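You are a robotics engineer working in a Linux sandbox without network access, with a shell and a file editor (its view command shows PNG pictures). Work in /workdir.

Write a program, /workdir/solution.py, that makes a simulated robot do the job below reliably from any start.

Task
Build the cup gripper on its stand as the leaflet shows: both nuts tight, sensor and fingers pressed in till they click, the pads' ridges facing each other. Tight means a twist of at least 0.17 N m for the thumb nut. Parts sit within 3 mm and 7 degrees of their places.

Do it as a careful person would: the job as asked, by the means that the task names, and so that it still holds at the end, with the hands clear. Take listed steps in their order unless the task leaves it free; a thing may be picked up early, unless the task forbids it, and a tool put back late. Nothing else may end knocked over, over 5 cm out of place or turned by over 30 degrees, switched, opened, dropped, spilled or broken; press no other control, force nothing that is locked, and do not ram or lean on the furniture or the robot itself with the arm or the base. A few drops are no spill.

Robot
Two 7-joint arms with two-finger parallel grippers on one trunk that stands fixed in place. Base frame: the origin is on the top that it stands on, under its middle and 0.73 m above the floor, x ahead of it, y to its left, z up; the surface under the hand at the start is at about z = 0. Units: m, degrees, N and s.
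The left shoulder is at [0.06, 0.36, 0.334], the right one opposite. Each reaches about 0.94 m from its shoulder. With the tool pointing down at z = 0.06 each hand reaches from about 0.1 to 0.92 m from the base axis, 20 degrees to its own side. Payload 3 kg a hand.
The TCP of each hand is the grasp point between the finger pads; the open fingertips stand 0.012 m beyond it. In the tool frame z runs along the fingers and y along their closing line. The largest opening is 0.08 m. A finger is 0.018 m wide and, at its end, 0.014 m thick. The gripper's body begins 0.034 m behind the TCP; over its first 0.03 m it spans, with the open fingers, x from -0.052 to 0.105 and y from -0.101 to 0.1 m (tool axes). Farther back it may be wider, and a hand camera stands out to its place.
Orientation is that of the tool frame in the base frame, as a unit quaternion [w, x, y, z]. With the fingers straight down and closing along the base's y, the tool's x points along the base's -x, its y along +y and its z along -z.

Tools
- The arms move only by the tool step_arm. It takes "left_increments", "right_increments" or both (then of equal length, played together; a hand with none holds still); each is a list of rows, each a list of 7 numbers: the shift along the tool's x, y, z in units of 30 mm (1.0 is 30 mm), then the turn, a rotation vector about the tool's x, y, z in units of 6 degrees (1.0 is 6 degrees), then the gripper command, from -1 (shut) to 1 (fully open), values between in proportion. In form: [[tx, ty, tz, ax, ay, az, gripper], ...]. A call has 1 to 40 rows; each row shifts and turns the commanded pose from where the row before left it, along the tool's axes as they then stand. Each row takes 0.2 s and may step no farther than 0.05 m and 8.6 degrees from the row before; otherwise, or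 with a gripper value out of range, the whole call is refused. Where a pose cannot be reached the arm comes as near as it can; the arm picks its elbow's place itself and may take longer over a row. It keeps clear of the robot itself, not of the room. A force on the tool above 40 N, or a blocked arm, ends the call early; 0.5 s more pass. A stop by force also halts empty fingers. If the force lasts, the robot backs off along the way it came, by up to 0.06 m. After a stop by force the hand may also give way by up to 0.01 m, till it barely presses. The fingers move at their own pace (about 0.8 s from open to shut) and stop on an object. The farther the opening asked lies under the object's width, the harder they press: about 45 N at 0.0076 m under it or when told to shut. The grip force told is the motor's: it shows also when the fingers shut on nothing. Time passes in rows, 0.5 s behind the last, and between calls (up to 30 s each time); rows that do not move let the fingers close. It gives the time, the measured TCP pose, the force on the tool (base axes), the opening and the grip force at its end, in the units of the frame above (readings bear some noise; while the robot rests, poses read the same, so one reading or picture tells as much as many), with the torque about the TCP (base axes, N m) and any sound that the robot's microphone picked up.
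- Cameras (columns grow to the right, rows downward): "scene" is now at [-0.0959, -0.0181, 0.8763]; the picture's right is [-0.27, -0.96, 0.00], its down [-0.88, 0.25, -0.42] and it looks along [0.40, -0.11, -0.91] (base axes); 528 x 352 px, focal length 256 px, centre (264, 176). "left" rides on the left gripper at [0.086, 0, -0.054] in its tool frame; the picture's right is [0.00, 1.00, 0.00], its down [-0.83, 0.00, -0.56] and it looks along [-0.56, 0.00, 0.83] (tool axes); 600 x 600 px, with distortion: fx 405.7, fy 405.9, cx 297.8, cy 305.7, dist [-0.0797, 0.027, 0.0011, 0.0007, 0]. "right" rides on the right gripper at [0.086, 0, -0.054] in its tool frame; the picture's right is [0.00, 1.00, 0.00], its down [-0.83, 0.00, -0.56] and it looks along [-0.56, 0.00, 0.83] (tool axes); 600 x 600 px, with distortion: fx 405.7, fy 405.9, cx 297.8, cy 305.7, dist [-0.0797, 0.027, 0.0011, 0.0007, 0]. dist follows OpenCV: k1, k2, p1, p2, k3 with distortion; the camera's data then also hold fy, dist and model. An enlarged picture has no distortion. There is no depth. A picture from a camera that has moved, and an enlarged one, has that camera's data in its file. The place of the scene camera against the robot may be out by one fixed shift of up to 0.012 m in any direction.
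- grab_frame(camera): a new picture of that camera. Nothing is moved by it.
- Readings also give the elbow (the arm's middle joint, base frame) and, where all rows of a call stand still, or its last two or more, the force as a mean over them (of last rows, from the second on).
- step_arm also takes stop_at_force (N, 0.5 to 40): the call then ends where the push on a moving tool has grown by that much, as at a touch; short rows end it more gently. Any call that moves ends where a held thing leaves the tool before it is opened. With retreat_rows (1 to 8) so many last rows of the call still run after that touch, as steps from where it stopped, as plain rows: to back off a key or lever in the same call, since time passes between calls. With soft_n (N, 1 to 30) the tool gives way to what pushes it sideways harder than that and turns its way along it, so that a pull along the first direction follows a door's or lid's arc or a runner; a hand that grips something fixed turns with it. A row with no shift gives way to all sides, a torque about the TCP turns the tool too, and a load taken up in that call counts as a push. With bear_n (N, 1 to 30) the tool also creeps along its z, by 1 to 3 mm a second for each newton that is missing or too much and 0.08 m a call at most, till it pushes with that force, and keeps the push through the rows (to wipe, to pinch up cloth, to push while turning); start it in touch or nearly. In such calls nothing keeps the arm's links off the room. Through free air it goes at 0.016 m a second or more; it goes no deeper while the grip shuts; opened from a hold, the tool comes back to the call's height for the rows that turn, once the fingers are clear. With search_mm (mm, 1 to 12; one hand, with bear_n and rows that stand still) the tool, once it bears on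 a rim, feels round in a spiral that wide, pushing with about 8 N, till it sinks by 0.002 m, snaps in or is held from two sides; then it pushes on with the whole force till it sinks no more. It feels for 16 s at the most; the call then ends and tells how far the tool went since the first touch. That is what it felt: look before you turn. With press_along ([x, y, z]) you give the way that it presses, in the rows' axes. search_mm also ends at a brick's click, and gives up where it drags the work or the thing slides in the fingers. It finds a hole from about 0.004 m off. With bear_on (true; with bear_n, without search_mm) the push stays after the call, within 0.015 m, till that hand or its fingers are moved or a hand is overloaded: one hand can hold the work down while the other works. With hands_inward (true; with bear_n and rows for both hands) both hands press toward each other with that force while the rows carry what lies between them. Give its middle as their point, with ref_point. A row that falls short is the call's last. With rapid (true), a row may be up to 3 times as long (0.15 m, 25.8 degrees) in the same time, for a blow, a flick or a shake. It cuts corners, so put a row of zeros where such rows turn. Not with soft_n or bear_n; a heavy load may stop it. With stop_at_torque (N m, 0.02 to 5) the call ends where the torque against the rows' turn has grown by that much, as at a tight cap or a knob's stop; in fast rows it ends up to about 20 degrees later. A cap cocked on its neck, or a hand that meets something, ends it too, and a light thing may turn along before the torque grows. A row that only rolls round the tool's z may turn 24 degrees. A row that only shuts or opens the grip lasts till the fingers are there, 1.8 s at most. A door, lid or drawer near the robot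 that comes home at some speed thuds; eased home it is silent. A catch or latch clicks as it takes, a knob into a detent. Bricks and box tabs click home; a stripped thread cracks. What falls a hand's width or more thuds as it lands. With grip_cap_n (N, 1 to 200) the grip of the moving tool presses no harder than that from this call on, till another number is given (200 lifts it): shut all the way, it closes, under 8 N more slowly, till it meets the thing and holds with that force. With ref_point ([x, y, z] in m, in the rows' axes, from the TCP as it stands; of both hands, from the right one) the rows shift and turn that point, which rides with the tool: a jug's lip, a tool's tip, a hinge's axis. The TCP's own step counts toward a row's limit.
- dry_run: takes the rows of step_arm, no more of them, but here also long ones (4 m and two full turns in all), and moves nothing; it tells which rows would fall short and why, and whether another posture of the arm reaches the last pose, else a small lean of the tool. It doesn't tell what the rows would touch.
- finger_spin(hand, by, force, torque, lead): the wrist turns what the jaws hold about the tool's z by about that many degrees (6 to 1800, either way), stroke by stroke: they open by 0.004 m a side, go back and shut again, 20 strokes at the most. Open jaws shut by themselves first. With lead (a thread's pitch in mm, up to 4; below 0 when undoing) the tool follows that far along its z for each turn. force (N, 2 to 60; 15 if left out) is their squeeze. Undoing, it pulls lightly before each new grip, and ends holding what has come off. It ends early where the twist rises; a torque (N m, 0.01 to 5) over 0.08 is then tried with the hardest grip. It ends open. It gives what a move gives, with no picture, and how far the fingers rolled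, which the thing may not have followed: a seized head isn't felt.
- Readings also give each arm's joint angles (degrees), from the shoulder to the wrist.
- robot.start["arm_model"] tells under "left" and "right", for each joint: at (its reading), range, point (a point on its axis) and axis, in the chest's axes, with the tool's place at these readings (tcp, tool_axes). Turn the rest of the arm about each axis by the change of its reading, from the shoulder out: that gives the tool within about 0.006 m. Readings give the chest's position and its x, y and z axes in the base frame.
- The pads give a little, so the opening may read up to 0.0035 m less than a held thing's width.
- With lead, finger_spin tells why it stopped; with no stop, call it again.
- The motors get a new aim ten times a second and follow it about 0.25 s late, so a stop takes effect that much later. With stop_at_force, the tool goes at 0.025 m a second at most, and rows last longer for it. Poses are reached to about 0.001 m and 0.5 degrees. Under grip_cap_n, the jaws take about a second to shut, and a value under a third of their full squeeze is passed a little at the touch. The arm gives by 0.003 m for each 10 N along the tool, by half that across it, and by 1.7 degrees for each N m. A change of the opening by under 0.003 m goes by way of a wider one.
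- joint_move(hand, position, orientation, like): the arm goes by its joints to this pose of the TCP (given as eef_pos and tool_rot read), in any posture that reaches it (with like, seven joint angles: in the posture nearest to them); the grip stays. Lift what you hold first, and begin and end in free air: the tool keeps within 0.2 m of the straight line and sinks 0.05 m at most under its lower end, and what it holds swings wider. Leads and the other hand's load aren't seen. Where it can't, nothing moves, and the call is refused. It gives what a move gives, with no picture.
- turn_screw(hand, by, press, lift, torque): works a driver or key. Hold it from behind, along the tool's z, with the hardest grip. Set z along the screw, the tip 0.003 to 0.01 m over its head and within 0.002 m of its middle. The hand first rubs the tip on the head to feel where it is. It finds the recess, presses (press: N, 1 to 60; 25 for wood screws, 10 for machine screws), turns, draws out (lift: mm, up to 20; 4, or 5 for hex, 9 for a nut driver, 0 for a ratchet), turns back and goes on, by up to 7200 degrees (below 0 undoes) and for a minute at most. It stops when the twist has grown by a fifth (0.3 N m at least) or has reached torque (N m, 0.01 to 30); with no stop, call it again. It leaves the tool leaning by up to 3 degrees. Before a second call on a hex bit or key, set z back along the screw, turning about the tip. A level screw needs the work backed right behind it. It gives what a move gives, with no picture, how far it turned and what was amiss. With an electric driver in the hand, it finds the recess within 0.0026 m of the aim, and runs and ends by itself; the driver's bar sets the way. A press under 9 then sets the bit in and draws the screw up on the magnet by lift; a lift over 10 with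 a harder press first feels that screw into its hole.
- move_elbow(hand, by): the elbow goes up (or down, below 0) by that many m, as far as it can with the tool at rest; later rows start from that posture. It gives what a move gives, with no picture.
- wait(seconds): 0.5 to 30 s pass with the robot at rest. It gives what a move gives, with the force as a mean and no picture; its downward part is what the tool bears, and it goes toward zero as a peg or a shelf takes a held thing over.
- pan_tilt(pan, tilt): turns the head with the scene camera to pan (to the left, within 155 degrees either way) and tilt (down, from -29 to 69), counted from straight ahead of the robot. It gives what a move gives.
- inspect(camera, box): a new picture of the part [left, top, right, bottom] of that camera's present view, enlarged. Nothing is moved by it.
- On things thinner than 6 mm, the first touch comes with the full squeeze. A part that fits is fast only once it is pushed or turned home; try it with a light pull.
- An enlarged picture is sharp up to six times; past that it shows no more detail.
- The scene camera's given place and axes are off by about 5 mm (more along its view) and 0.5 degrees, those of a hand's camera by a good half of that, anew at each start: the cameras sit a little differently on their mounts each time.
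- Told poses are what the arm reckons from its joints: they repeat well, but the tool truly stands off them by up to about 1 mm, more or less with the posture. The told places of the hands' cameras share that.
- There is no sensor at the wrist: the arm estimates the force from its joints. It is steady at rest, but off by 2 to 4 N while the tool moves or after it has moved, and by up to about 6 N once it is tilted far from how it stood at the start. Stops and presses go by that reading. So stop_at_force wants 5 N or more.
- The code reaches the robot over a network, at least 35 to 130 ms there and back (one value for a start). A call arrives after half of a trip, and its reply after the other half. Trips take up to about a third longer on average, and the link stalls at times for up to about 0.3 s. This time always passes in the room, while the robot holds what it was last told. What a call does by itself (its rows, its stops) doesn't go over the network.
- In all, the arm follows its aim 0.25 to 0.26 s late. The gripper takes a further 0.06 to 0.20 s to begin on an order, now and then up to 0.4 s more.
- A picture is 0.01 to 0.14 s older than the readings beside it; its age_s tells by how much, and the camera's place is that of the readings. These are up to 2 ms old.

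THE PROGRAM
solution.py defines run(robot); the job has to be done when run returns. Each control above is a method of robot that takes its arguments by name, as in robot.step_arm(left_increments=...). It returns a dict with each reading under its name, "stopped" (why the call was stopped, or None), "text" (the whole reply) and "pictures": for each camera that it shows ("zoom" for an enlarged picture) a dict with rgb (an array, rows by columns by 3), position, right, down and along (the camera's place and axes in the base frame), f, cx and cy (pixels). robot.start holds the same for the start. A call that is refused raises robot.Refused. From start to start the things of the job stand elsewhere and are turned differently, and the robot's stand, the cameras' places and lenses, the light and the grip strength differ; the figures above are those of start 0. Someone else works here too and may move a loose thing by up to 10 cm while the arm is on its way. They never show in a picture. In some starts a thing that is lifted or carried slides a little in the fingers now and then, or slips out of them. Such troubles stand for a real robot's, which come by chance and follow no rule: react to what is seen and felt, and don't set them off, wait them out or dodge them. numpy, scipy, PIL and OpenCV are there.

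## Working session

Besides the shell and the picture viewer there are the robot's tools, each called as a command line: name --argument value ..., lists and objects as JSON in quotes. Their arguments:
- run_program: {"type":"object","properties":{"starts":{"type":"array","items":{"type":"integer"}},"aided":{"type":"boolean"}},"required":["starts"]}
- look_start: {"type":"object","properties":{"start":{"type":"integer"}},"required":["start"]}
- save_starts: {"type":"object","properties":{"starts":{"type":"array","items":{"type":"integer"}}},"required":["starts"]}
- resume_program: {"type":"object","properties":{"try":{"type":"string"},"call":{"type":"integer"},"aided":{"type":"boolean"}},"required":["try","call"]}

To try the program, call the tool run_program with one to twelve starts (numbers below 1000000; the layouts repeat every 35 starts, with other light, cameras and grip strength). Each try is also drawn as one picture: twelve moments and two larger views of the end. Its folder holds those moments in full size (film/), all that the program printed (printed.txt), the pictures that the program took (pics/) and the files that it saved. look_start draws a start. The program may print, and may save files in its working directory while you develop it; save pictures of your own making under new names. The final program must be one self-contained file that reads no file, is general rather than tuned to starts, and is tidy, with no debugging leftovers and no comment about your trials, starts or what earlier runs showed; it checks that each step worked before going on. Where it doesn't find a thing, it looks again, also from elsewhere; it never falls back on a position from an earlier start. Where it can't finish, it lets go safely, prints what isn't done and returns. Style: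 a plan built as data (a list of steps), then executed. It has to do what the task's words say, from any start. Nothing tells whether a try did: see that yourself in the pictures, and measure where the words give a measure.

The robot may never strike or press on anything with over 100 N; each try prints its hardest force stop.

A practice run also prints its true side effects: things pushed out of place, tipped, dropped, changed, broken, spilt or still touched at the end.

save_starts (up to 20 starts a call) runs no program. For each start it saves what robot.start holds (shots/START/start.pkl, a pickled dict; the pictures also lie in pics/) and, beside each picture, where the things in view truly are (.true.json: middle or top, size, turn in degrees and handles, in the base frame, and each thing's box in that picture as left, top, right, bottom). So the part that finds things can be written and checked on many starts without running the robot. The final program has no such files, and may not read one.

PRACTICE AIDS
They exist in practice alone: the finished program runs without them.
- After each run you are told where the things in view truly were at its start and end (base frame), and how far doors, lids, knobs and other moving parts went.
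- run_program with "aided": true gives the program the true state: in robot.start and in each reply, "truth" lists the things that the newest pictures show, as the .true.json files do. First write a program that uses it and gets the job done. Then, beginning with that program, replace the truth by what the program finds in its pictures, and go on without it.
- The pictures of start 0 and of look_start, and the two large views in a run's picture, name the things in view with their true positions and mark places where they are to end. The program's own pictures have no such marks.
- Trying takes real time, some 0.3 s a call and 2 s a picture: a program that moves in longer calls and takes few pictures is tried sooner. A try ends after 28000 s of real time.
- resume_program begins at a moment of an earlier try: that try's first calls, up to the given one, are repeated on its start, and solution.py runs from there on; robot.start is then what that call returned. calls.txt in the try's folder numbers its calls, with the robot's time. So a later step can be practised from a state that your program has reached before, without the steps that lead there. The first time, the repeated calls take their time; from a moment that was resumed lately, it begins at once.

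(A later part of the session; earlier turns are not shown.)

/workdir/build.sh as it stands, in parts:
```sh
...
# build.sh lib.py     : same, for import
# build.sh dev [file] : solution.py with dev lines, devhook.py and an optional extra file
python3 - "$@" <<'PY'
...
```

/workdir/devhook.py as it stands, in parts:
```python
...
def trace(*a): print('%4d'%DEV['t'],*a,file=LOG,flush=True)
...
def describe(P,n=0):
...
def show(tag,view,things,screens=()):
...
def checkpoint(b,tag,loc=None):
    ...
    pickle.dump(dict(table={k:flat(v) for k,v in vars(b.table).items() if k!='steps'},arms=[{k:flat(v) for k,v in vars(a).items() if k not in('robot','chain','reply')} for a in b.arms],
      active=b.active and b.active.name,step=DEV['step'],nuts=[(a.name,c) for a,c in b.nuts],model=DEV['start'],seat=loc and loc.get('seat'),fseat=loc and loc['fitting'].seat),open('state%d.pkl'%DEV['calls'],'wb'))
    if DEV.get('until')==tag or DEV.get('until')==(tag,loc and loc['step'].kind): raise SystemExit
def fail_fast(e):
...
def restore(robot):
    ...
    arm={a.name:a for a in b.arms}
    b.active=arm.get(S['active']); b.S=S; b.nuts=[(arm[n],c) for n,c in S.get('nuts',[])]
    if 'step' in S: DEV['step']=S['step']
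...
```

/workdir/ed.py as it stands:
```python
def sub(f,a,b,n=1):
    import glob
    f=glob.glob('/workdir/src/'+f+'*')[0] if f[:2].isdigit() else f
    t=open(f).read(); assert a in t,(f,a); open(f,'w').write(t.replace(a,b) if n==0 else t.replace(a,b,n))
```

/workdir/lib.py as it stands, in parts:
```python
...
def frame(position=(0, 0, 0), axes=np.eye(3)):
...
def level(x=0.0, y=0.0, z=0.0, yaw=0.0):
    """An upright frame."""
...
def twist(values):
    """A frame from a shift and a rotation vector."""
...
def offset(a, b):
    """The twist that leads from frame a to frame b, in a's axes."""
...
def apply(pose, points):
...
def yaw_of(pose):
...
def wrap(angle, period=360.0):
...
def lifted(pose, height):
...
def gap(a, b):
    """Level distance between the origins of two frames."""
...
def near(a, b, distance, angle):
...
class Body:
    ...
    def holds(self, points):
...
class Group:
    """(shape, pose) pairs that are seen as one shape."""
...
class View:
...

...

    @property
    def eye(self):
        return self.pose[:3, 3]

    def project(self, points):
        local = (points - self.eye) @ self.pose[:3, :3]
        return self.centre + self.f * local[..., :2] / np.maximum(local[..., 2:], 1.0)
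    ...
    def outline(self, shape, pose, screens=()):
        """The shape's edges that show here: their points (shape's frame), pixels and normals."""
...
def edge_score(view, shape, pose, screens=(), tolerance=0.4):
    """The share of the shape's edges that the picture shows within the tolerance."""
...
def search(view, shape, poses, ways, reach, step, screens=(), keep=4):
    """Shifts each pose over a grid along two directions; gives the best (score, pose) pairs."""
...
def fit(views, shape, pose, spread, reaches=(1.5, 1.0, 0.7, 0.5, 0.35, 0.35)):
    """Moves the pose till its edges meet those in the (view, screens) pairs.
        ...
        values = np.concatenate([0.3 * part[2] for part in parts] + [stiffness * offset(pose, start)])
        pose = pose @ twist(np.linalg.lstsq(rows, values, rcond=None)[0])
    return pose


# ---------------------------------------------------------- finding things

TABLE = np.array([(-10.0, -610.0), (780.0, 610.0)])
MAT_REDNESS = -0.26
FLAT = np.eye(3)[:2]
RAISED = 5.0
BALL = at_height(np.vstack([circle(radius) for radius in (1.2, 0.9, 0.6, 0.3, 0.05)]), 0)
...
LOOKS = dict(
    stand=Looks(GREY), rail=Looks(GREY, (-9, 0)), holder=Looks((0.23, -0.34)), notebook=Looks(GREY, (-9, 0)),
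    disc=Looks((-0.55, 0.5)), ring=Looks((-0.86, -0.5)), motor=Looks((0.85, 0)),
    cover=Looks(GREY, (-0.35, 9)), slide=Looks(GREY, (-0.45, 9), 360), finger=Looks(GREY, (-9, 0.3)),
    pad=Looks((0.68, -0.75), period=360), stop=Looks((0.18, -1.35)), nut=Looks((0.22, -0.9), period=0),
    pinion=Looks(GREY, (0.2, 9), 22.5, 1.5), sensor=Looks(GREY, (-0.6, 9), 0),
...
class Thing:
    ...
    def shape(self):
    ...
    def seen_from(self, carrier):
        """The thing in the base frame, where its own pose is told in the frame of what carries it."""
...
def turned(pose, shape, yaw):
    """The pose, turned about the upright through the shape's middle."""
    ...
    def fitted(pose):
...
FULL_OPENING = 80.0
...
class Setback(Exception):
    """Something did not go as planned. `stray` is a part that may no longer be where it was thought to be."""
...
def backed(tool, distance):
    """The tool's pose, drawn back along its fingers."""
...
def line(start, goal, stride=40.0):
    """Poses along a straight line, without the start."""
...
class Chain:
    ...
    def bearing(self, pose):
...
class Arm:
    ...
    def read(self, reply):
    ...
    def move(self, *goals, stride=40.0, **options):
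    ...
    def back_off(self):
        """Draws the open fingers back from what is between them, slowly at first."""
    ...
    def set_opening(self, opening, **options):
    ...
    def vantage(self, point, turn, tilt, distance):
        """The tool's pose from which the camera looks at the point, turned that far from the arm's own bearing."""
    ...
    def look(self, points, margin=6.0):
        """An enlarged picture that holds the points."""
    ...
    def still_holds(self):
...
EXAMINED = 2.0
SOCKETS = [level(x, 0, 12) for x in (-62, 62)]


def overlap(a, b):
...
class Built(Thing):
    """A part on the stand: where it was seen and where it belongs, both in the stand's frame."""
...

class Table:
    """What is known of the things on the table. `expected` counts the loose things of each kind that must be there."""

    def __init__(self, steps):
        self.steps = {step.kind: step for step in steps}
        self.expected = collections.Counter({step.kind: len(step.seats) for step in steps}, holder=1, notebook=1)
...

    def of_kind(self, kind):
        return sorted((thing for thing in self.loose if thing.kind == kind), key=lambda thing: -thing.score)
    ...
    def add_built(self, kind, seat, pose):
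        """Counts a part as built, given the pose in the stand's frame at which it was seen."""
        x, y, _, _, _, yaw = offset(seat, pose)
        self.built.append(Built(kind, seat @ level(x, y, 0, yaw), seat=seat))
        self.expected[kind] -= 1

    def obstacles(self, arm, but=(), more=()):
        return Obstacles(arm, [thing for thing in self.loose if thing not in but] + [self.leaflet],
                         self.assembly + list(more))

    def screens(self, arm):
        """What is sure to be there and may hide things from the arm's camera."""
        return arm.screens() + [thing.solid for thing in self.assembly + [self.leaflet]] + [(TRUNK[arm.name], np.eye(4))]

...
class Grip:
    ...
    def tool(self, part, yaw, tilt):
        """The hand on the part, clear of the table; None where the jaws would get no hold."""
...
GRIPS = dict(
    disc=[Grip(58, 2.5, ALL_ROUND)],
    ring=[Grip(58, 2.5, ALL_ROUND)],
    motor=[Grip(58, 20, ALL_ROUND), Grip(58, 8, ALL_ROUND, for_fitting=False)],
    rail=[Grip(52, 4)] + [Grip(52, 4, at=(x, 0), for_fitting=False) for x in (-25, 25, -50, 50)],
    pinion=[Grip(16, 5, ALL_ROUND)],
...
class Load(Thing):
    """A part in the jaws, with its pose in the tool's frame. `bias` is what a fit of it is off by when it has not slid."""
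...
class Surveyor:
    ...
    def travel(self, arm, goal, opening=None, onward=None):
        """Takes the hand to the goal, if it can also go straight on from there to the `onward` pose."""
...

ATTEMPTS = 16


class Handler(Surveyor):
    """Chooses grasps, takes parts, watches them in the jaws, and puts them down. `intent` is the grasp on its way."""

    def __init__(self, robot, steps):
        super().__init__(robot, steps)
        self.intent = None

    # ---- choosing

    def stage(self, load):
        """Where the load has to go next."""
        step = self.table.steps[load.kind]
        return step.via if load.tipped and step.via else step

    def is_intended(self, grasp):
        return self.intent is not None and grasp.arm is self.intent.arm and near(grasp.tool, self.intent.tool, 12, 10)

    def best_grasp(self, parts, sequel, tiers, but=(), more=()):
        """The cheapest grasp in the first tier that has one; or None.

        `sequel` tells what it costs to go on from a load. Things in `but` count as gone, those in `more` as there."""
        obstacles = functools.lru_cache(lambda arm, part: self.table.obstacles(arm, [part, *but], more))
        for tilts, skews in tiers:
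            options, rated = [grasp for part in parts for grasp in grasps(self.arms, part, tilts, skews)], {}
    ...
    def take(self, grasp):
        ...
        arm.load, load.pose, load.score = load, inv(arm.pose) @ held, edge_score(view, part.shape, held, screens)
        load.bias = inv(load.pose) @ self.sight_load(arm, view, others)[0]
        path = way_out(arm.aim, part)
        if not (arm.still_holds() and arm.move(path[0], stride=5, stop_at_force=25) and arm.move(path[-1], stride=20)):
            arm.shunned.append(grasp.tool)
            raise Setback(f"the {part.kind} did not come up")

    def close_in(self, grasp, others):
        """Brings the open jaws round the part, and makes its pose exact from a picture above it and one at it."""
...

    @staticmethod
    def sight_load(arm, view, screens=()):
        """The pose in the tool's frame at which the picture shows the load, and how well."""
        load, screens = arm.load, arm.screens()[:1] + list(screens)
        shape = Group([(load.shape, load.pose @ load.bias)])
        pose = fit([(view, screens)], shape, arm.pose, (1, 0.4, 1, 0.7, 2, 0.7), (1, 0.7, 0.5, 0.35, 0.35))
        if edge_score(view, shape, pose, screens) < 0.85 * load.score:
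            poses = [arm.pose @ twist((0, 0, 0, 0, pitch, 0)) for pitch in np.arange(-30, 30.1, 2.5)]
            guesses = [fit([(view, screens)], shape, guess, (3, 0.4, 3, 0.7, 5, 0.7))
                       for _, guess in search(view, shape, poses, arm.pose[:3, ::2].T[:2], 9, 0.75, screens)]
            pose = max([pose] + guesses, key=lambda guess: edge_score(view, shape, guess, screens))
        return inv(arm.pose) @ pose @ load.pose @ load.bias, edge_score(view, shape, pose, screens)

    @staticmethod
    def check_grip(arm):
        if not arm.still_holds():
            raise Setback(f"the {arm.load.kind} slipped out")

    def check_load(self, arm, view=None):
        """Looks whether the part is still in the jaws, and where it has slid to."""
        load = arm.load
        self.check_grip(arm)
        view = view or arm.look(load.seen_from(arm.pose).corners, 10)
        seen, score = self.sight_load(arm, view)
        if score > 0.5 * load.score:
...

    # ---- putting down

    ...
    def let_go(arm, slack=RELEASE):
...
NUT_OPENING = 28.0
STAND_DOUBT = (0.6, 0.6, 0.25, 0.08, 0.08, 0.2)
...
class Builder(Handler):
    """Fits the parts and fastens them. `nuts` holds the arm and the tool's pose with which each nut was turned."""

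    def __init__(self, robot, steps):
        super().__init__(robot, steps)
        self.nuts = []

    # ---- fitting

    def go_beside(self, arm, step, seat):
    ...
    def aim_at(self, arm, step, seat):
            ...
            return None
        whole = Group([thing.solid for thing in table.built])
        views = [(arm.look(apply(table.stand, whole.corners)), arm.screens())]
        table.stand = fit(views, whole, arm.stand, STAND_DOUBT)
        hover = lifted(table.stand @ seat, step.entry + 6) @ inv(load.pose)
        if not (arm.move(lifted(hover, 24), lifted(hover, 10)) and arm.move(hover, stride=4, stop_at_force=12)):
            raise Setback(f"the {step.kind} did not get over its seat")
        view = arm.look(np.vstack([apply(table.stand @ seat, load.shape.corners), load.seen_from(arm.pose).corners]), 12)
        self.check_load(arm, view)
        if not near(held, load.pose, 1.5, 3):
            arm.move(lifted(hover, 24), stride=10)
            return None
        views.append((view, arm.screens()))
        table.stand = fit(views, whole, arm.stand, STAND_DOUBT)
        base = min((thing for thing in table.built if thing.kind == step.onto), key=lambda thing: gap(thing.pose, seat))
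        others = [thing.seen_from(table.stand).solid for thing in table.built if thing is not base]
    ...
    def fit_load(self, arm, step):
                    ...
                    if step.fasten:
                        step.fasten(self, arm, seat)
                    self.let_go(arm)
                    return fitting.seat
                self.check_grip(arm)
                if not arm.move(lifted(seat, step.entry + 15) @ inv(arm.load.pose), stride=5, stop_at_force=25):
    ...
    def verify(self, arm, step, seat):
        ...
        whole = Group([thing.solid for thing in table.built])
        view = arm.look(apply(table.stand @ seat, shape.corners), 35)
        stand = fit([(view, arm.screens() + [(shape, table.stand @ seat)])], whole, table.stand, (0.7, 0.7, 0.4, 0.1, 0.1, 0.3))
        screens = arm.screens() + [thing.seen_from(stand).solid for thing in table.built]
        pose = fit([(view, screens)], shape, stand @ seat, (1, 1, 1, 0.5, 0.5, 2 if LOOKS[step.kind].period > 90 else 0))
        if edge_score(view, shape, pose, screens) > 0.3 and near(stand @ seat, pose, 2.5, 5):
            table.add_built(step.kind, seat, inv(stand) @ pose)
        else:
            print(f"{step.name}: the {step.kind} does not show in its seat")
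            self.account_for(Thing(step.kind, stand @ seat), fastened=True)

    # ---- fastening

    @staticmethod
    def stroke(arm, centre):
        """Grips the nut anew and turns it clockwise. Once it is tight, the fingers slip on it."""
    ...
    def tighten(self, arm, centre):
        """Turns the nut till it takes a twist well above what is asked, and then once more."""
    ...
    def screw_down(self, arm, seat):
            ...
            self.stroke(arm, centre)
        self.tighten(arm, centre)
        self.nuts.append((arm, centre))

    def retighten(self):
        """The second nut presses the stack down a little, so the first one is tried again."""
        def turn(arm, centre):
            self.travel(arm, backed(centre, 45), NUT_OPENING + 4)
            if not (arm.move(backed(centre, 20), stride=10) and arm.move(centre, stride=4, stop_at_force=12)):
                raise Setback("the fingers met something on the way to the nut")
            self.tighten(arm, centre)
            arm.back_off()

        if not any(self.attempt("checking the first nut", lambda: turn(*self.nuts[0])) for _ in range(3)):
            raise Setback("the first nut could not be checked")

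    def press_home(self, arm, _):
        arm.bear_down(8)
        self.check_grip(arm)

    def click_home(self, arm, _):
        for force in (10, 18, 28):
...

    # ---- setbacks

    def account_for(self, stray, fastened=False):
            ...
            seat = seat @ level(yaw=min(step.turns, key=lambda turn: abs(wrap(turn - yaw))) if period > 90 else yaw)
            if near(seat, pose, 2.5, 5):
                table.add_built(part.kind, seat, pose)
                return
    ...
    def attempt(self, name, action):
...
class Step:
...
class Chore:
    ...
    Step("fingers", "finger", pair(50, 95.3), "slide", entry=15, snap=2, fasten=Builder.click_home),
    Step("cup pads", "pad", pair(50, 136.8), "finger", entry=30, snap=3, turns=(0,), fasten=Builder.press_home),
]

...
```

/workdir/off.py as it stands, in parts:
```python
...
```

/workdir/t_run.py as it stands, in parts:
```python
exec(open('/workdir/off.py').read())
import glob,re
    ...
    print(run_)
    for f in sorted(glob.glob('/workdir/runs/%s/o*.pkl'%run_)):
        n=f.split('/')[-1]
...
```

View /tmp/m.png

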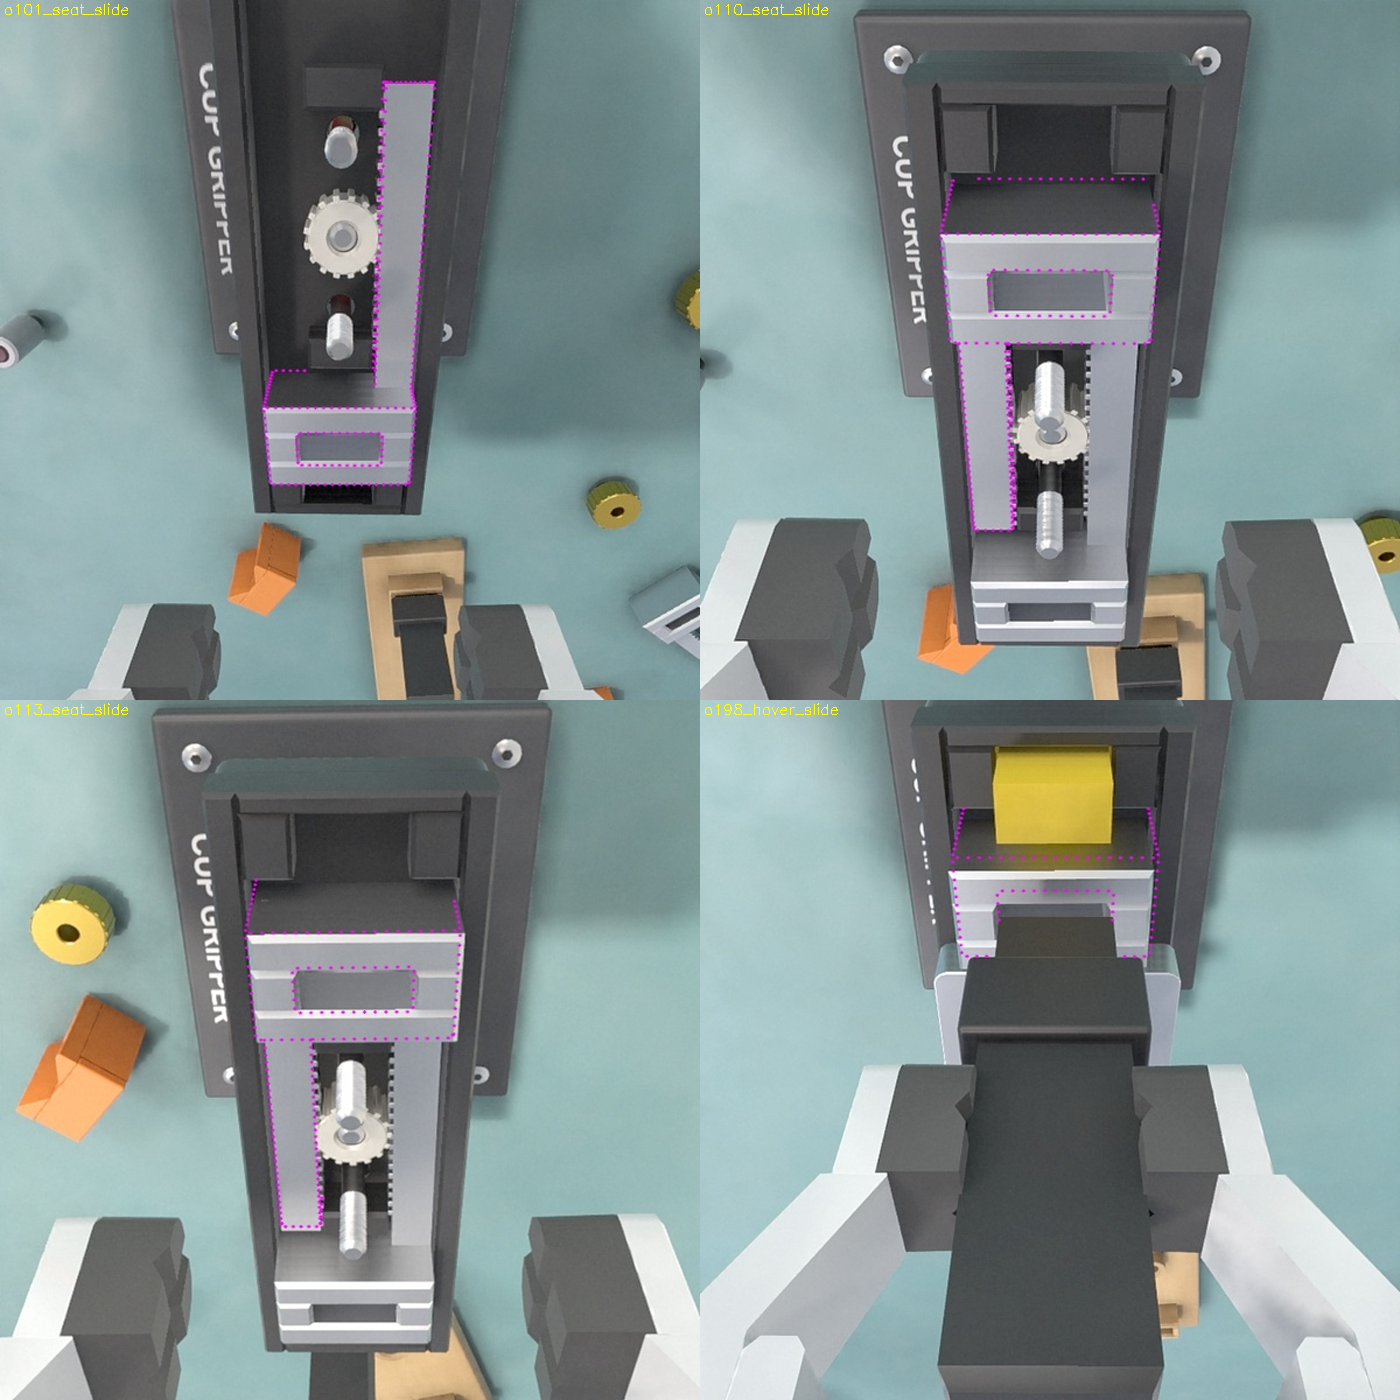

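```bash
cd /workdir && cat > /tmp/e1.py <<'EOF'
exec(open('/workdir/ed.py').read())
sub('30','''        pose = pose @ twist(np.linalg.lstsq(rows, values, rcond=None)[0])
    return pose
''','''        pose = pose @ twist(np.linalg.lstsq(rows, values, rcond=None)[0])
    return pose


def fit_along(views, shape, pose, spread, run):
    """Fits a shape that may have gone as far as `run` along its x. Gives its pose and how well it shows."""
    poses = [fit(views, shape, pose @ level(x), spread, (1, 0.7, 0.5, 0.35, 0.35)) for x in np.arange(-run, run + 0.1)]
    scores = [np.mean([edge_score(view, shape, pose, screens) for view, screens in views]) for pose in poses]
    return poses[np.argmax(scores)], max(scores)
''')
sub('55','''SOCKETS = [level(x, 0, 12) for x in (-62, 62)]
''','''SOCKETS = [level(x, 0, 12) for x in (-62, 62)]
RUNS = collections.defaultdict(int, slide=7, finger=7, pad=7)
''')
sub('55','''    """What is known of the things on the table. `expected` counts the loose things of each kind that must be there."""
''','''    """What is known of the things on the table. `expected` counts the loose things of each kind that must be there.

    The slides run freely along the rail, and with them the parts that they carry: RUNS tells how far."""
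''')
sub('55','''    def of_kind(self, kind):''','''    @property
    def firm(self):
        """The stand with those parts on it that cannot run, in the stand's frame."""
        return Group([thing.solid for thing in self.built if not RUNS[thing.kind]])

    def of_kind(self, kind):''')
sub('55','''        x, y, _, _, _, yaw = offset(seat, pose)
        self.built.append(Built(kind, seat @ level(x, y, 0, yaw), seat=seat))
        self.expected[kind] -= 1
''','''        x, y, _, _, _, yaw = offset(seat, pose)
        self.built.append(Built(kind, seat @ level(x, y, 0, yaw), seat=seat))
        self.expected[kind] -= 1
        self.note_run(self.built[-1], pose)

    def note_run(self, part, pose):
        """Where a part that can run was seen along the rail, there its slide is, with all that it carries."""
        for thing in self.built:
            if RUNS[part.kind] and RUNS[thing.kind] and gap(thing.seat, part.seat) < 5:
                thing.pose[0, 3] = pose[0, 3]
''')
sub('55','''class Table:''','''def is_seated(kind, seat, pose):
    run = np.clip(offset(seat, pose)[0], -RUNS[kind], RUNS[kind])
    return near(seat @ level(run), pose, 2.5, 5)


class Table:''')
sub('75','''    """Fits the parts and fastens them. `nuts` holds the arm and the tool's pose with which each nut was turned."""

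    def __init__(self, robot, steps):
        super().__init__(robot, steps)
        self.nuts = []
''','''    """Fits the parts and fastens them. `holds` tells by kind and side with which arm and pose a part was let go."""

    def __init__(self, robot, steps):
        super().__init__(robot, steps)
        self.holds = collections.defaultdict(dict)
''')
sub('75','''        whole = Group([thing.solid for thing in table.built])
        views = [(arm.look(apply(table.stand, whole.corners)), arm.screens())]
        table.stand = fit(views, whole, arm.stand, STAND_DOUBT)
''','''        views = [(arm.look(apply(table.stand, table.firm.corners)), arm.screens())]
        self.refit_stand(arm, views)
''')
sub('75','''        table.stand = fit(views, whole, arm.stand, STAND_DOUBT)
        base = min((thing for thing in table.built if thing.kind == step.onto), key=lambda thing: gap(thing.pose, seat))
        others = [thing.seen_from(table.stand).solid for thing in table.built if thing is not base]
        pose = fit([(view, screens + others) for view, screens in views], base.shape, table.stand @ base.pose,
                   (0.7, 0.7, 0, 0, 0, 0.7), (0.7, 0.5, 0.35, 0.35))
        trace("  aim stand", describe(table.stand, 2), "base", offset(table.stand @ base.pose, pose)[[0, 1, 5]])  # dev
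        show("hover", view, [Thing(base.kind, pose)], views[1][1] + others)  # dev
        return pose @ inv(base.seat) @ seat
''','''        self.refit_stand(arm, views)
        base = min((thing for thing in table.built if thing.kind == step.onto), key=lambda thing: gap(thing.seat, seat))
        return self.sight_built(base, views)[0] @ inv(base.seat) @ seat
''')
sub('75','''    # ---- fitting
''','''    # ---- looking at the stand

    def refit_stand(self, arm, views):
        table = self.table
        runners = [thing.solid for thing in table.assembly if RUNS[thing.kind]]
        table.stand = fit([(view, screens + runners) for view, screens in views], table.firm, arm.stand, STAND_DOUBT)

    def sight_built(self, part, views):
        """The pose in the base frame at which a built part shows now, and how well."""
        table = self.table
        others = [thing.seen_from(table.stand).solid for thing in table.built if thing is not part]
        expected = table.stand @ (part.seat if RUNS[part.kind] else part.pose)
        pose, score = fit_along([(view, screens + others) for view, screens in views], part.shape, expected,
                                (0.7, 0.7, 0, 0, 0, 0.7), RUNS[part.kind])
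        trace("  sight", part.kind, describe(table.stand, 2), "off seat", offset(table.stand @ part.seat, pose)[[0, 1, 5]], round(score, 2))  # dev
        show("hover", views[-1][0], [Thing(part.kind, pose)], views[-1][1] + others)  # dev
        table.note_run(part, inv(table.stand) @ pose)
        return pose, score

    # ---- fitting
''')
sub('75','''                        step.fasten(self, arm, seat)
                    self.let_go(arm)
''','''                        step.fasten(self, arm, seat)
                    self.holds[step.kind][fitting.seat[0, 3] > 0] = arm, arm.aim
                    self.let_go(arm)
''')
sub('75','''        whole = Group([thing.solid for thing in table.built])
        view = arm.look(apply(table.stand @ seat, shape.corners), 35)
        stand = fit([(view, arm.screens() + [(shape, table.stand @ seat)])], whole, table.stand, (0.7, 0.7, 0.4, 0.1, 0.1, 0.3))
        screens = arm.screens() + [thing.seen_from(stand).solid for thing in table.built]
        pose = fit([(view, screens)], shape, stand @ seat, (1, 1, 1, 0.5, 0.5, 2 if LOOKS[step.kind].period > 90 else 0))
        trace("  seat", offset(stand @ seat, pose), round(edge_score(view, shape, pose, screens), 2), "stand", offset(table.stand, stand))  # dev
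        show("seat", view, [Thing(step.kind, pose)], screens)  # dev
        if edge_score(view, shape, pose, screens) > 0.3 and near(stand @ seat, pose, 2.5, 5):
            table.add_built(step.kind, seat, inv(stand) @ pose)
        else:
            print(f"{step.name}: the {step.kind} does not show in its seat")
            fail_fast("not in seat")  # dev
            self.account_for(Thing(step.kind, stand @ seat), fastened=True)
''','''        view = arm.look(apply(table.stand @ seat, shape.corners), 35)
        self.refit_stand(arm, [(view, arm.screens() + [(shape, table.stand @ seat)])])
        screens = arm.screens() + [thing.solid for thing in table.assembly]
        pose, score = fit_along([(view, screens)], shape, table.stand @ seat,
                                (1, 1, 0.7, 0.5, 0.5, 2 if LOOKS[step.kind].period > 90 else 0), RUNS[step.kind])
        trace("  seat", offset(table.stand @ seat, pose), round(score, 2), "stand", describe(table.stand, 2))  # dev
        show("seat", view, [Thing(step.kind, pose)], screens)  # dev
        if score > 0.3 and is_seated(step.kind, table.stand @ seat, pose):
            table.add_built(step.kind, seat, inv(table.stand) @ pose)
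        else:
            print(f"{step.name}: the {step.kind} does not show in its seat")
            fail_fast("not in seat")  # dev
            self.account_for(Thing(step.kind, table.stand @ seat), fastened=True)
''')
sub('75','''        self.tighten(arm, centre)
        self.nuts.append((arm, centre))

    def retighten(self):
        """The second nut presses the stack down a little, so the first one is tried again."""
        def turn(arm, centre):
            self.travel(arm, backed(centre, 45), NUT_OPENING + 4)
            if not (arm.move(backed(centre, 20), stride=10) and arm.move(centre, stride=4, stop_at_force=12)):
                raise Setback("the fingers met something on the way to the nut")
            self.tighten(arm, centre)
            arm.back_off()

        if not any(self.attempt("checking the first nut", lambda: turn(*self.nuts[0])) for _ in range(3)):
            raise Setback("the first nut could not be checked")
''','''        self.tighten(arm, centre)

    def come_back(self, arm, tool, opening):
        """Brings the open jaws round a part that they have fitted."""
        self.travel(arm, backed(tool, 50), opening)
        if not (arm.move(backed(tool, 30), stride=10) and arm.move(tool, stride=4, stop_at_force=12)):
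            raise Setback("the fingers met something on the way to the stand")

    def retighten(self):
        """The second nut presses the stack down a little, so the first one is tried again."""
        arm, centre = next(iter(self.holds["nut"].values()))

        def turn():
            self.come_back(arm, centre, NUT_OPENING + 4)
            self.tighten(arm, centre)
            arm.back_off()

        if not any(self.attempt("checking the first nut", turn) for _ in range(3)):
            raise Setback("the first nut could not be checked")
''')
sub('75','''    # ---- setbacks
''','''    # ---- setting the slides

    def pad_runs(self):
        """Looks across the rail. Gives, by side, how far each pad stands off its place along it."""
        table, arm = self.table, self.active or self.arms[0]
        across = wrap(yaw_of(table.stand) + 90 - arm.chain.bearing(table.stand), 180)
        for turn, tilt in itertools.product((0, -25, 25), (10, 30)):
            with contextlib.suppress(NoWay):
                self.travel(arm, arm.vantage(apply(table.stand, (0, 0, 140)), across + turn, tilt, 230), FULL_OPENING)
                views = [(arm.look(np.vstack([thing.corners for thing in table.assembly])), arm.screens())]
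                self.refit_stand(arm, views)
                pads = [thing for thing in table.built if thing.kind == "pad"]
                if all(self.sight_built(pad, views)[1] > 0.4 for pad in pads):
                    return {pad.seat[0, 3] > 0: pad.pose[0, 3] - pad.seat[0, 3] for pad in pads}
        raise Setback("the pads do not show on the fingers")

    def shift_pad(self, side, distance):
        """Takes hold of a pad and moves it along the rail, with its finger and its slide."""
        (arm, tool), opening = self.holds["pad"][side], GRIPS["pad"][0].width + 10
        self.come_back(arm, tool, opening)
        arm.set_opening(0)
        arm.move(frame(distance * self.table.stand[:3, 0]) @ arm.aim, stride=1, stop_at_force=15)
        trace("  shifted", round(distance, 1), (inv(self.table.stand) @ arm.pose - inv(self.table.stand) @ tool)[:3, 3], arm.force)  # dev
        arm.set_opening(opening)
        arm.back_off()

    def set_slides(self):
        """The work may have made a slide creep along the rail. If so, it is put back."""
        for allowed in (1.3, 1.3, 1.5, 1.7, 2.0, 2.3):
            checkpoint(self, "slides")  # dev
            side, run = max(self.pad_runs().items(), key=lambda item: abs(item[1]))
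            if abs(run) < allowed:
                return
            self.attempt("setting the slides", lambda: self.shift_pad(side, -run))
        raise Setback("a slide does not stay in its place")

    # ---- setbacks
''')
sub('75','''            if near(seat, pose, 2.5, 5):
                table.add_built''','''            if is_seated(part.kind, seat, pose):
                table.add_built''')
sub('80','''    Step("cup pads", "pad", pair(50, 136.8), "finger", entry=30, snap=3, turns=(0,), fasten=Builder.press_home),
''','''    Step("cup pads", "pad", pair(50, 137.2), "finger", entry=30, snap=3, turns=(0,), fasten=Builder.press_home),
    Chore("setting the slides", Builder.set_slides),
''')
sub('devhook.py','''nuts=[(a.name,c) for a,c in b.nuts]''','''holds={k:{s:(a.name,c) for s,(a,c) in d.items()} for k,d in b.holds.items()}''')
sub('devhook.py','''b.nuts=[(arm[n],c) for n,c in S.get('nuts',[])]''','''b.holds.update({k:{s:(arm[n],c) for s,(n,c) in d.items()} for k,d in S.get('holds',{}).items()}); b.holds['nut'].update({i:(arm[n],c) for i,(n,c) in enumerate(S.get('nuts',[]))})''')
EOF
python3 /tmp/e1.py && ./build.sh lib.py && grep -n "nuts" t_plan.py; grep -E "o2(29|3[0-9])|took|load" runs/029_start57/log.txt | awk '$1>1000 && $1<1400' | head -30; grep -E "o1(6[4-9]|7[0-9])|took|load|put|fitting" runs/029_start68/log.txt | awk '$1>1000 && $1<1070' | head -40; ls runs/029_start57 | grep -E "o2(29|3[0-5]).*jpg"
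```

```text
1172   took shut [-0.    0.03 -0.    0.   -0.    0.  ] w 21.7 bias [-0.1   0.05 -0.06  0.55  0.93 -0.  ] 0.94
1176   load [-0.2  -0.01  0.1   0.03  0.39 -0.01] 0.93
1176    # o205_load_nut
1188   load [-0.1   0.01  0.07  0.03  0.04 -0.01] 0.93
1188    # o207_load_nut
1209   took shut [-0.07 -0.35  0.01 -0.   -0.    0.  ] w 21.6 bias [ 0.01  0.07  0.   -0.26  0.08 -0.  ] 0.91
1219   load [-0.22  0.    0.06 -0.03 -0.01 -0.  ] 0.95
1219    # o212_load_nut
1224   load [-0.08 -0.02  0.02  0.01  0.25  0.  ] 0.93
1224    # o214_load_nut
1010    # o164_first_sensor
1016    # o165_second_sensor
1018    # o166_held_sensor
1018   took shut [ 0.08  0.19  0.01  0.   -0.   -0.  ] w 13.0 bias [ 0.14  0.22  0.07  0.21 -0.17 -0.  ] 0.8
1021   fitting [  0.   0. 100. -60.] 0.0 9
1024   load [ 0.19  0.01 -0.04  0.01  0.5  -0.  ] 0.69
1024    # o167_load_sensor
1024    # o168_aside_
1028   load [-8.55 -0.08  6.81 -0.04  9.36  0.  ] 0.67
1028    # o169_load_sensor
1030   load [ 0.06 -0.03 -0.02 -0.02 -0.03  0.02] 0.77
1030    # o170_load_sensor
1030   put sensor(500,0,0|0.60) [ 0. -0.  1.  0.] [504 8 31 yaw -120 tilt -10]
1034    # o171_round_
1034   load [ 0.03 -0.05 -0.02  0.04 -0.17  0.02] 0.74
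1034    # o172_load_sensor
1045    # o173_round_
1045    # o174_first_sensor
1052    # o175_second_sensor
1054    # o176_held_sensor
1054   took shut [ 0.52  1.03  0.01  0.   -0.    0.  ] w 13.0 bias [ 0.25  0.42  0.1   0.55 -0.33 -0.  ] 0.81
1056   fitting [  0.   0. 100. -60.] 0.0 8
1059   load [ 0.02  0.01 -0.03 -0.01  0.16  0.  ] 0.73
1059    # o177_load_sensor
1059    # o178_aside_
1063   load [ 0.04 -0.   -0.05 -0.    0.03  0.  ] 0.68
1063    # o179_load_sensor
o229_held_finger.jpg
o230_load_finger.jpg
o231_load_finger.jpg
o232_round_.jpg
o233_load_finger.jpg
o234_round_.jpg
o235_load_finger.jpg
```

```bash
cd /workdir && python3 mont.py /tmp/m.png 3 520 1 runs/029_start57/o229_held_finger.jpg runs/029_start57/o230_load_finger.jpg runs/029_start57/o233_load_finger.jpg runs/029_start68/o166_held_sensor.jpg runs/029_start68/o167_load_sensor.jpg runs/029_start68/o169_load_sensor.jpg; grep -vE "  # err| dry " runs/029_start57/log.txt | grep -n -A22 "o229_held" | cut -c1-170
```

```text
475:1444    # o229_held_finger
476-1444   took shut [ 0.16 -0.01 -0.    0.    0.   -0.19] w 21.5 bias [-0.07  0.   -0.09 -0.    0.22 -0.02] 0.74
477-1448   fitting [50.  0. 95. -0.] 0.0 0
478-1452   load [ -8.47   0.01  -5.17   0.05 -27.8   -0.05] 0.61
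479-1452    # o230_load_finger
480-1452   load [  4.35   0.01  -4.62   0.03 -11.95  -0.04] 0.65
481-1452    # o231_load_finger
482-1452   put finger(290,240,30|0.60) [ 0. -0.  1.  0.] [281 235 41 yaw 30 tilt 40]
483-1457    # o232_round_
484-1457   load [ 1.64 -0.01 -2.57  0.06  6.26 -0.  ] 0.74
485-1457    # o233_load_finger
486-1457   put finger(290,240,30|0.60) [ 0. -0.  1.  0.] [281 235 38 yaw 30 tilt 33]
487-1460    # o234_round_
488-1460   load [ 0.01 -0.02 -0.    0.04  0.07  0.01] 0.72
489-1460    # o235_load_finger
490-1469 == checkpoint finger call 1045
491-1469 grasp right finger(290,240,30|0.60) [290 240 47 yaw 30 tilt 0] 0 36.0 54
492-1472    # o236_round_
493-1472 SETBACK the finger is no longer where it was
494-1526   located finger(232,206,-102|0.29) [ 0.99 -0.12  0.1  10.17] 3 [290. 240.   0. 290. 240. 135.] 3
495-1526    # o237_locate_finger
496-1526    # o238_locate_finger
497-1526    # o239_locate_finger
```

View /tmp/m.png

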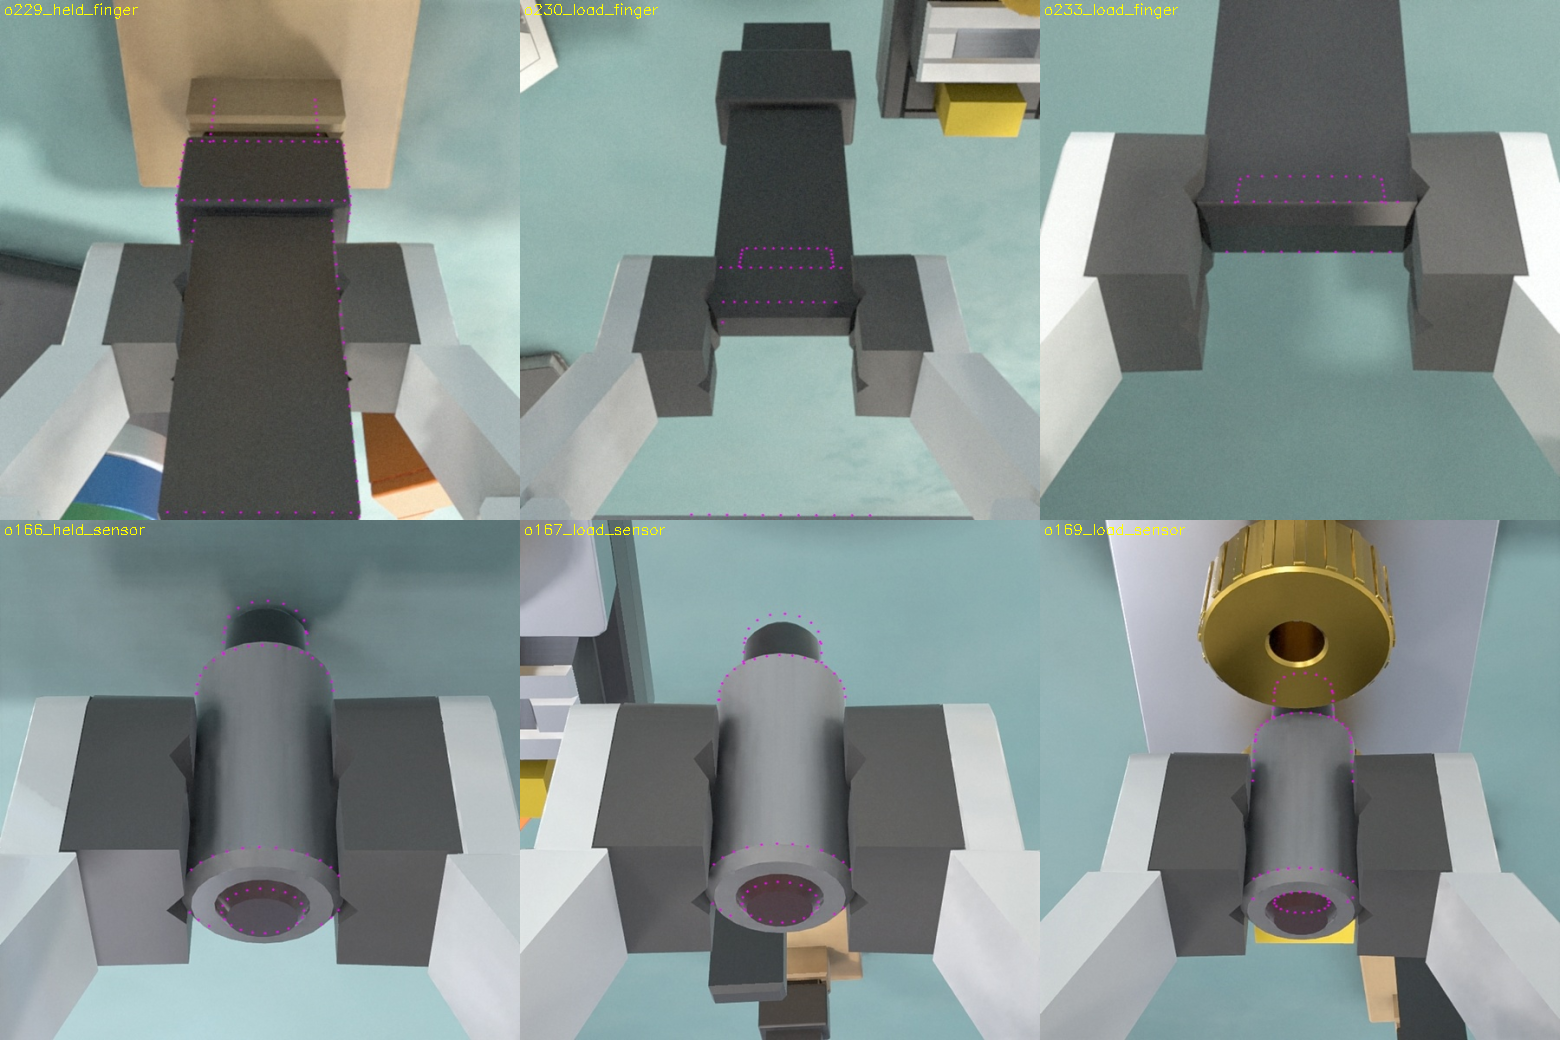

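```bash
cd /workdir && cat > /tmp/e2.py <<'EOF'
exec(open('/workdir/ed.py').read())
t=open('/workdir/src/72_handler.py').read()
a=t.index('    @staticmethod\n    def sight_load'); b=t.index('    # ---- putting down')
t=t[:a]+'''    @staticmethod
    def check_grip(arm):
        if not arm.still_holds():
            raise Setback(f"the {arm.load.kind} slipped out")

    def check_load(self, arm, view=None):
        """Looks whether the part is still in the jaws, and where it has slid to."""
        self.check_grip(arm)
        load, corners = arm.load, arm.load.seen_from(arm.pose).corners
        screens = arm.screens()[:1] + [thing.solid for thing in self.table.assembly]
        view = view or arm.look(corners, 10)
        slip, score = small_slip(view, screens, arm.pose, load)
        trace("  load", offset(np.eye(4), slip), round(score, 2))  # dev
        if score < 0.85 * load.score:
            view = arm.look(np.vstack([corners, corners - (0, 0, LONGEST_SLIP)]), 10)
            far, far_score = large_slip(view, screens, arm.pose, load)
            trace("  load far", offset(np.eye(4), far), round(far_score, 2))  # dev
            if far_score > small_slip(view, screens, arm.pose, load)[1] + 0.1:
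                slip, score = far, far_score
        if score > 0.5 * load.score:
            load.pose = slip @ load.pose
        show("load", view, [load.seen_from(arm.pose)], screens[:1])  # dev

'''+t[b:]
t=t.replace('''ATTEMPTS = 16

''','''ATTEMPTS = 16
LONGEST_SLIP = 32.0


def small_slip(view, screens, tool, load):
    """How the load has moved in the tool's frame, if it has moved but little; and how well the picture shows that."""
    shape = Group([(load.shape, load.pose @ load.bias)])
    pose = fit([(view, screens)], shape, tool, (1, 0.4, 1, 0.7, 2, 0.7), (1, 0.7, 0.5, 0.35, 0.35))
    return inv(tool) @ pose, edge_score(view, shape, pose, screens)


def large_slip(view, screens, tool, load):
    """The same for a load that has sunk in the jaws, or has turned about their closing line."""
    shape, poses = Group([(load.shape, load.pose @ load.bias)]), []
    for fall in np.linspace(0, LONGEST_SLIP - 6, 4):
        pitched = [lifted(tool, -fall) @ twist((0, 0, 0, 0, pitch, 0)) for pitch in np.arange(-30, 30.1, 2.5)]
        poses += [fit([(view, screens)], shape, guess, (3, 0.4, 3, 0.7, 5, 0.7))
                  for _, guess in search(view, shape, pitched, tool[:3, :3:2].T, 7.5, 0.75, screens)]

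    def evidence(pose):
        return len(view.outline(shape, pose, screens)[0]) ** 0.5 * (edge_score(view, shape, pose, screens) - 0.35)

    pose = max(poses, key=evidence, default=tool)
    return inv(tool) @ pose, edge_score(view, shape, pose, screens)

''')
t=t.replace('''        load.bias = inv(load.pose) @ self.sight_load(arm, view, others)[0]
''','''        load.bias = inv(load.pose) @ small_slip(view, screens, arm.pose, load)[0] @ load.pose
''')
t=t.replace('''            raise Setback(f"the {part.kind} did not come up")
''','''            raise Setback(f"the {part.kind} did not come up")
        self.check_load(arm)
''')
open('/workdir/src/72_handler.py','w').write(t)
EOF
python3 /tmp/e2.py && ./build.sh lib.py && cat > t_load.py <<'EOF'
exec(open('/workdir/off.py').read())
import glob,re,time
for run_ in sys.argv[1:]:
    print(run_); load=None
    for f in sorted(glob.glob('/workdir/runs/%s/o*.pkl'%run_)):
        n=f.split('/')[-1]
        if '_held_' in n:
            v,T,sc=shot(f); t=T[0]; tool=sc[0][1]
            load=Load(t.kind,inv(tool)@t.pose,edge_score(v,t.shape,t.pose,sc))
            load.bias=inv(load.pose)@small_slip(v,sc,tool,load)[0]@load.pose
            stack=[s for s in sc[1:]]
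        elif '_load_' in n and load:
            v,T,sc=shot(f); tool=sc[0][1]
            slip,score=small_slip(v,sc,tool,load)
            if score<.85*load.score:
                t0=time.time(); far,fs=large_slip(v,sc,tool,load)
                take=fs>score+.1
                print(n[:-4].ljust(18),'ref %.2f'%load.score,offset(np.eye(4),slip)[[0,2,4]],'%.2f'%score,'| far',offset(np.eye(4),far)[[0,2,4]],'%.2f'%fs,'TAKE' if take else '','| was',offset(np.eye(4),inv(tool)@T[0].pose@inv(load.pose))[[0,2,4]],'%.1fs'%(time.time()-t0),flush=True)
                if take: slip,score=far,fs
            if score>.5*load.score: load.pose=slip@load.pose
EOF
export OMP_NUM_THREADS=1; (timeout 560 python3 t_load.py 029_start57 029_start68 029_start52 > /tmp/l1.txt 2>&1 &  timeout 560 python3 t_load.py 029_start55 026_start26 026_start5 > /tmp/l2.txt 2>&1; wait); cat /tmp/l1.txt /tmp/l2.txt | cut -c1-200
```

```text
029_start57
o046_load_disc     ref 0.96 [ 0.09  0.13 -0.28] 0.34 | far [-0.01  3.78  0.13] 0.95 TAKE | was [-0.01  3.8   0.08] 0.9s
o100_load_slide    ref 0.73 [0.03 0.06 0.02] 0.61 | far [-0.65  0.49 -2.66] 0.70  | was [0.05 0.04 0.01] 0.8s
o102_load_slide    ref 0.73 [ 0.02 -0.06  0.  ] 0.61 | far [-0.51  0.29 -2.33] 0.68  | was [ 0.01 -0.05  0.  ] 0.9s
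o230_load_finger   ref 0.73 [ 0.14 -0.13  1.12] 0.46 | far [ 2.07 27.15  4.98] 0.82 TAKE | was [ -8.47  -5.17 -27.8 ] 0.7s
029_start68
o169_load_sensor   ref 0.80 [ 0.12 -0.05  0.28] 0.66 | far [-4.71  3.84  4.37] 0.69  | was [-8.57  6.84  9.3 ] 0.5s
o179_load_sensor   ref 0.82 [ 0.05 -0.04  0.04] 0.70 | far [-0.19  0.15  0.23] 0.71  | was [ 0.04 -0.04  0.07] 0.5s
029_start52
o039_load_stop     ref 0.84 [0.1  0.2  0.72] 0.66 | far [-4.51  5.04 -0.43] 0.92 TAKE | was [-3.68  4.59 -1.25] 0.4s
o151_load_stop     ref 0.84 [0.18 0.07 0.56] 0.71 | far [-2.9   3.94 -1.04] 0.90 TAKE | was [-2.83  3.86 -1.39] 0.4s
o254_load_pad      ref 0.89 [ 0.51 -0.18  0.14] 0.75 | far [-0.53  0.41 -1.58] 0.77  | was [ 0.29 -0.06 -0.64] 0.6s
o256_load_pad      ref 0.89 [-0.17  0.07  0.15] 0.72 | far [-2.24  0.6   4.71] 0.77  | was [-0.84  0.34  0.44] 0.5s
029_start55
o055_load_disc     ref 0.98 [-0.21 -0.05 -0.31] 0.31 | far [-0.14  5.81  0.88] 0.97 TAKE | was [-0.11  5.77  0.97] 1.0s
o065_load_ring     ref 0.97 [-0.18  0.35 -0.43] 0.28 | far [-0.53  6.35 -0.11] 0.95 TAKE | was [-0.13  6.    0.18] 1.2s
o120_load_slide    ref 0.78 [ 0.03 -0.01 -0.01] 0.65 | far [-0.4  -0.67 -0.26] 0.74  | was [-0.36 -0.56 -0.16] 0.9s
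026_start26
o039_load_disc     ref 0.97 [ 0.02  0.21 -0.41] 0.34 | far [-0.05  2.94  0.09] 0.96 TAKE | was [-0.05  2.88  0.22] 0.7s
o061_load_disc     ref 0.50 [-0.15 -0.26  0.03] 0.35 | far [ 5.62 -8.5   0.3 ] 0.65 TAKE | was [ 5.68 -8.64  0.03] 0.7s
o144_load_slide    ref 0.72 [ 0.06 -0.21  0.02] 0.31 | far [-2.71  4.54  0.8 ] 0.72 TAKE | was [-2.58  4.41  1.01] 0.7s
o185_load_stop     ref 0.89 [0.26 0.18 0.2 ] 0.69 | far [-2.56  3.52 -1.37] 0.85 TAKE | was [0.24 0.14 0.18] 0.5s
026_start5
o118_load_stop     ref 0.85 [-0.25  0.09  0.19] 0.68 | far [-2.24  1.55 -0.61] 0.91 TAKE | was [-0.04 -0.02  0.62] 0.4s
o176_load_nut      ref 0.81 [0.07 0.2  0.17] 0.45 | far [-2.54 -1.86  4.73] 0.93 TAKE | was [-3.01 -1.54  5.52] 0.6s
```

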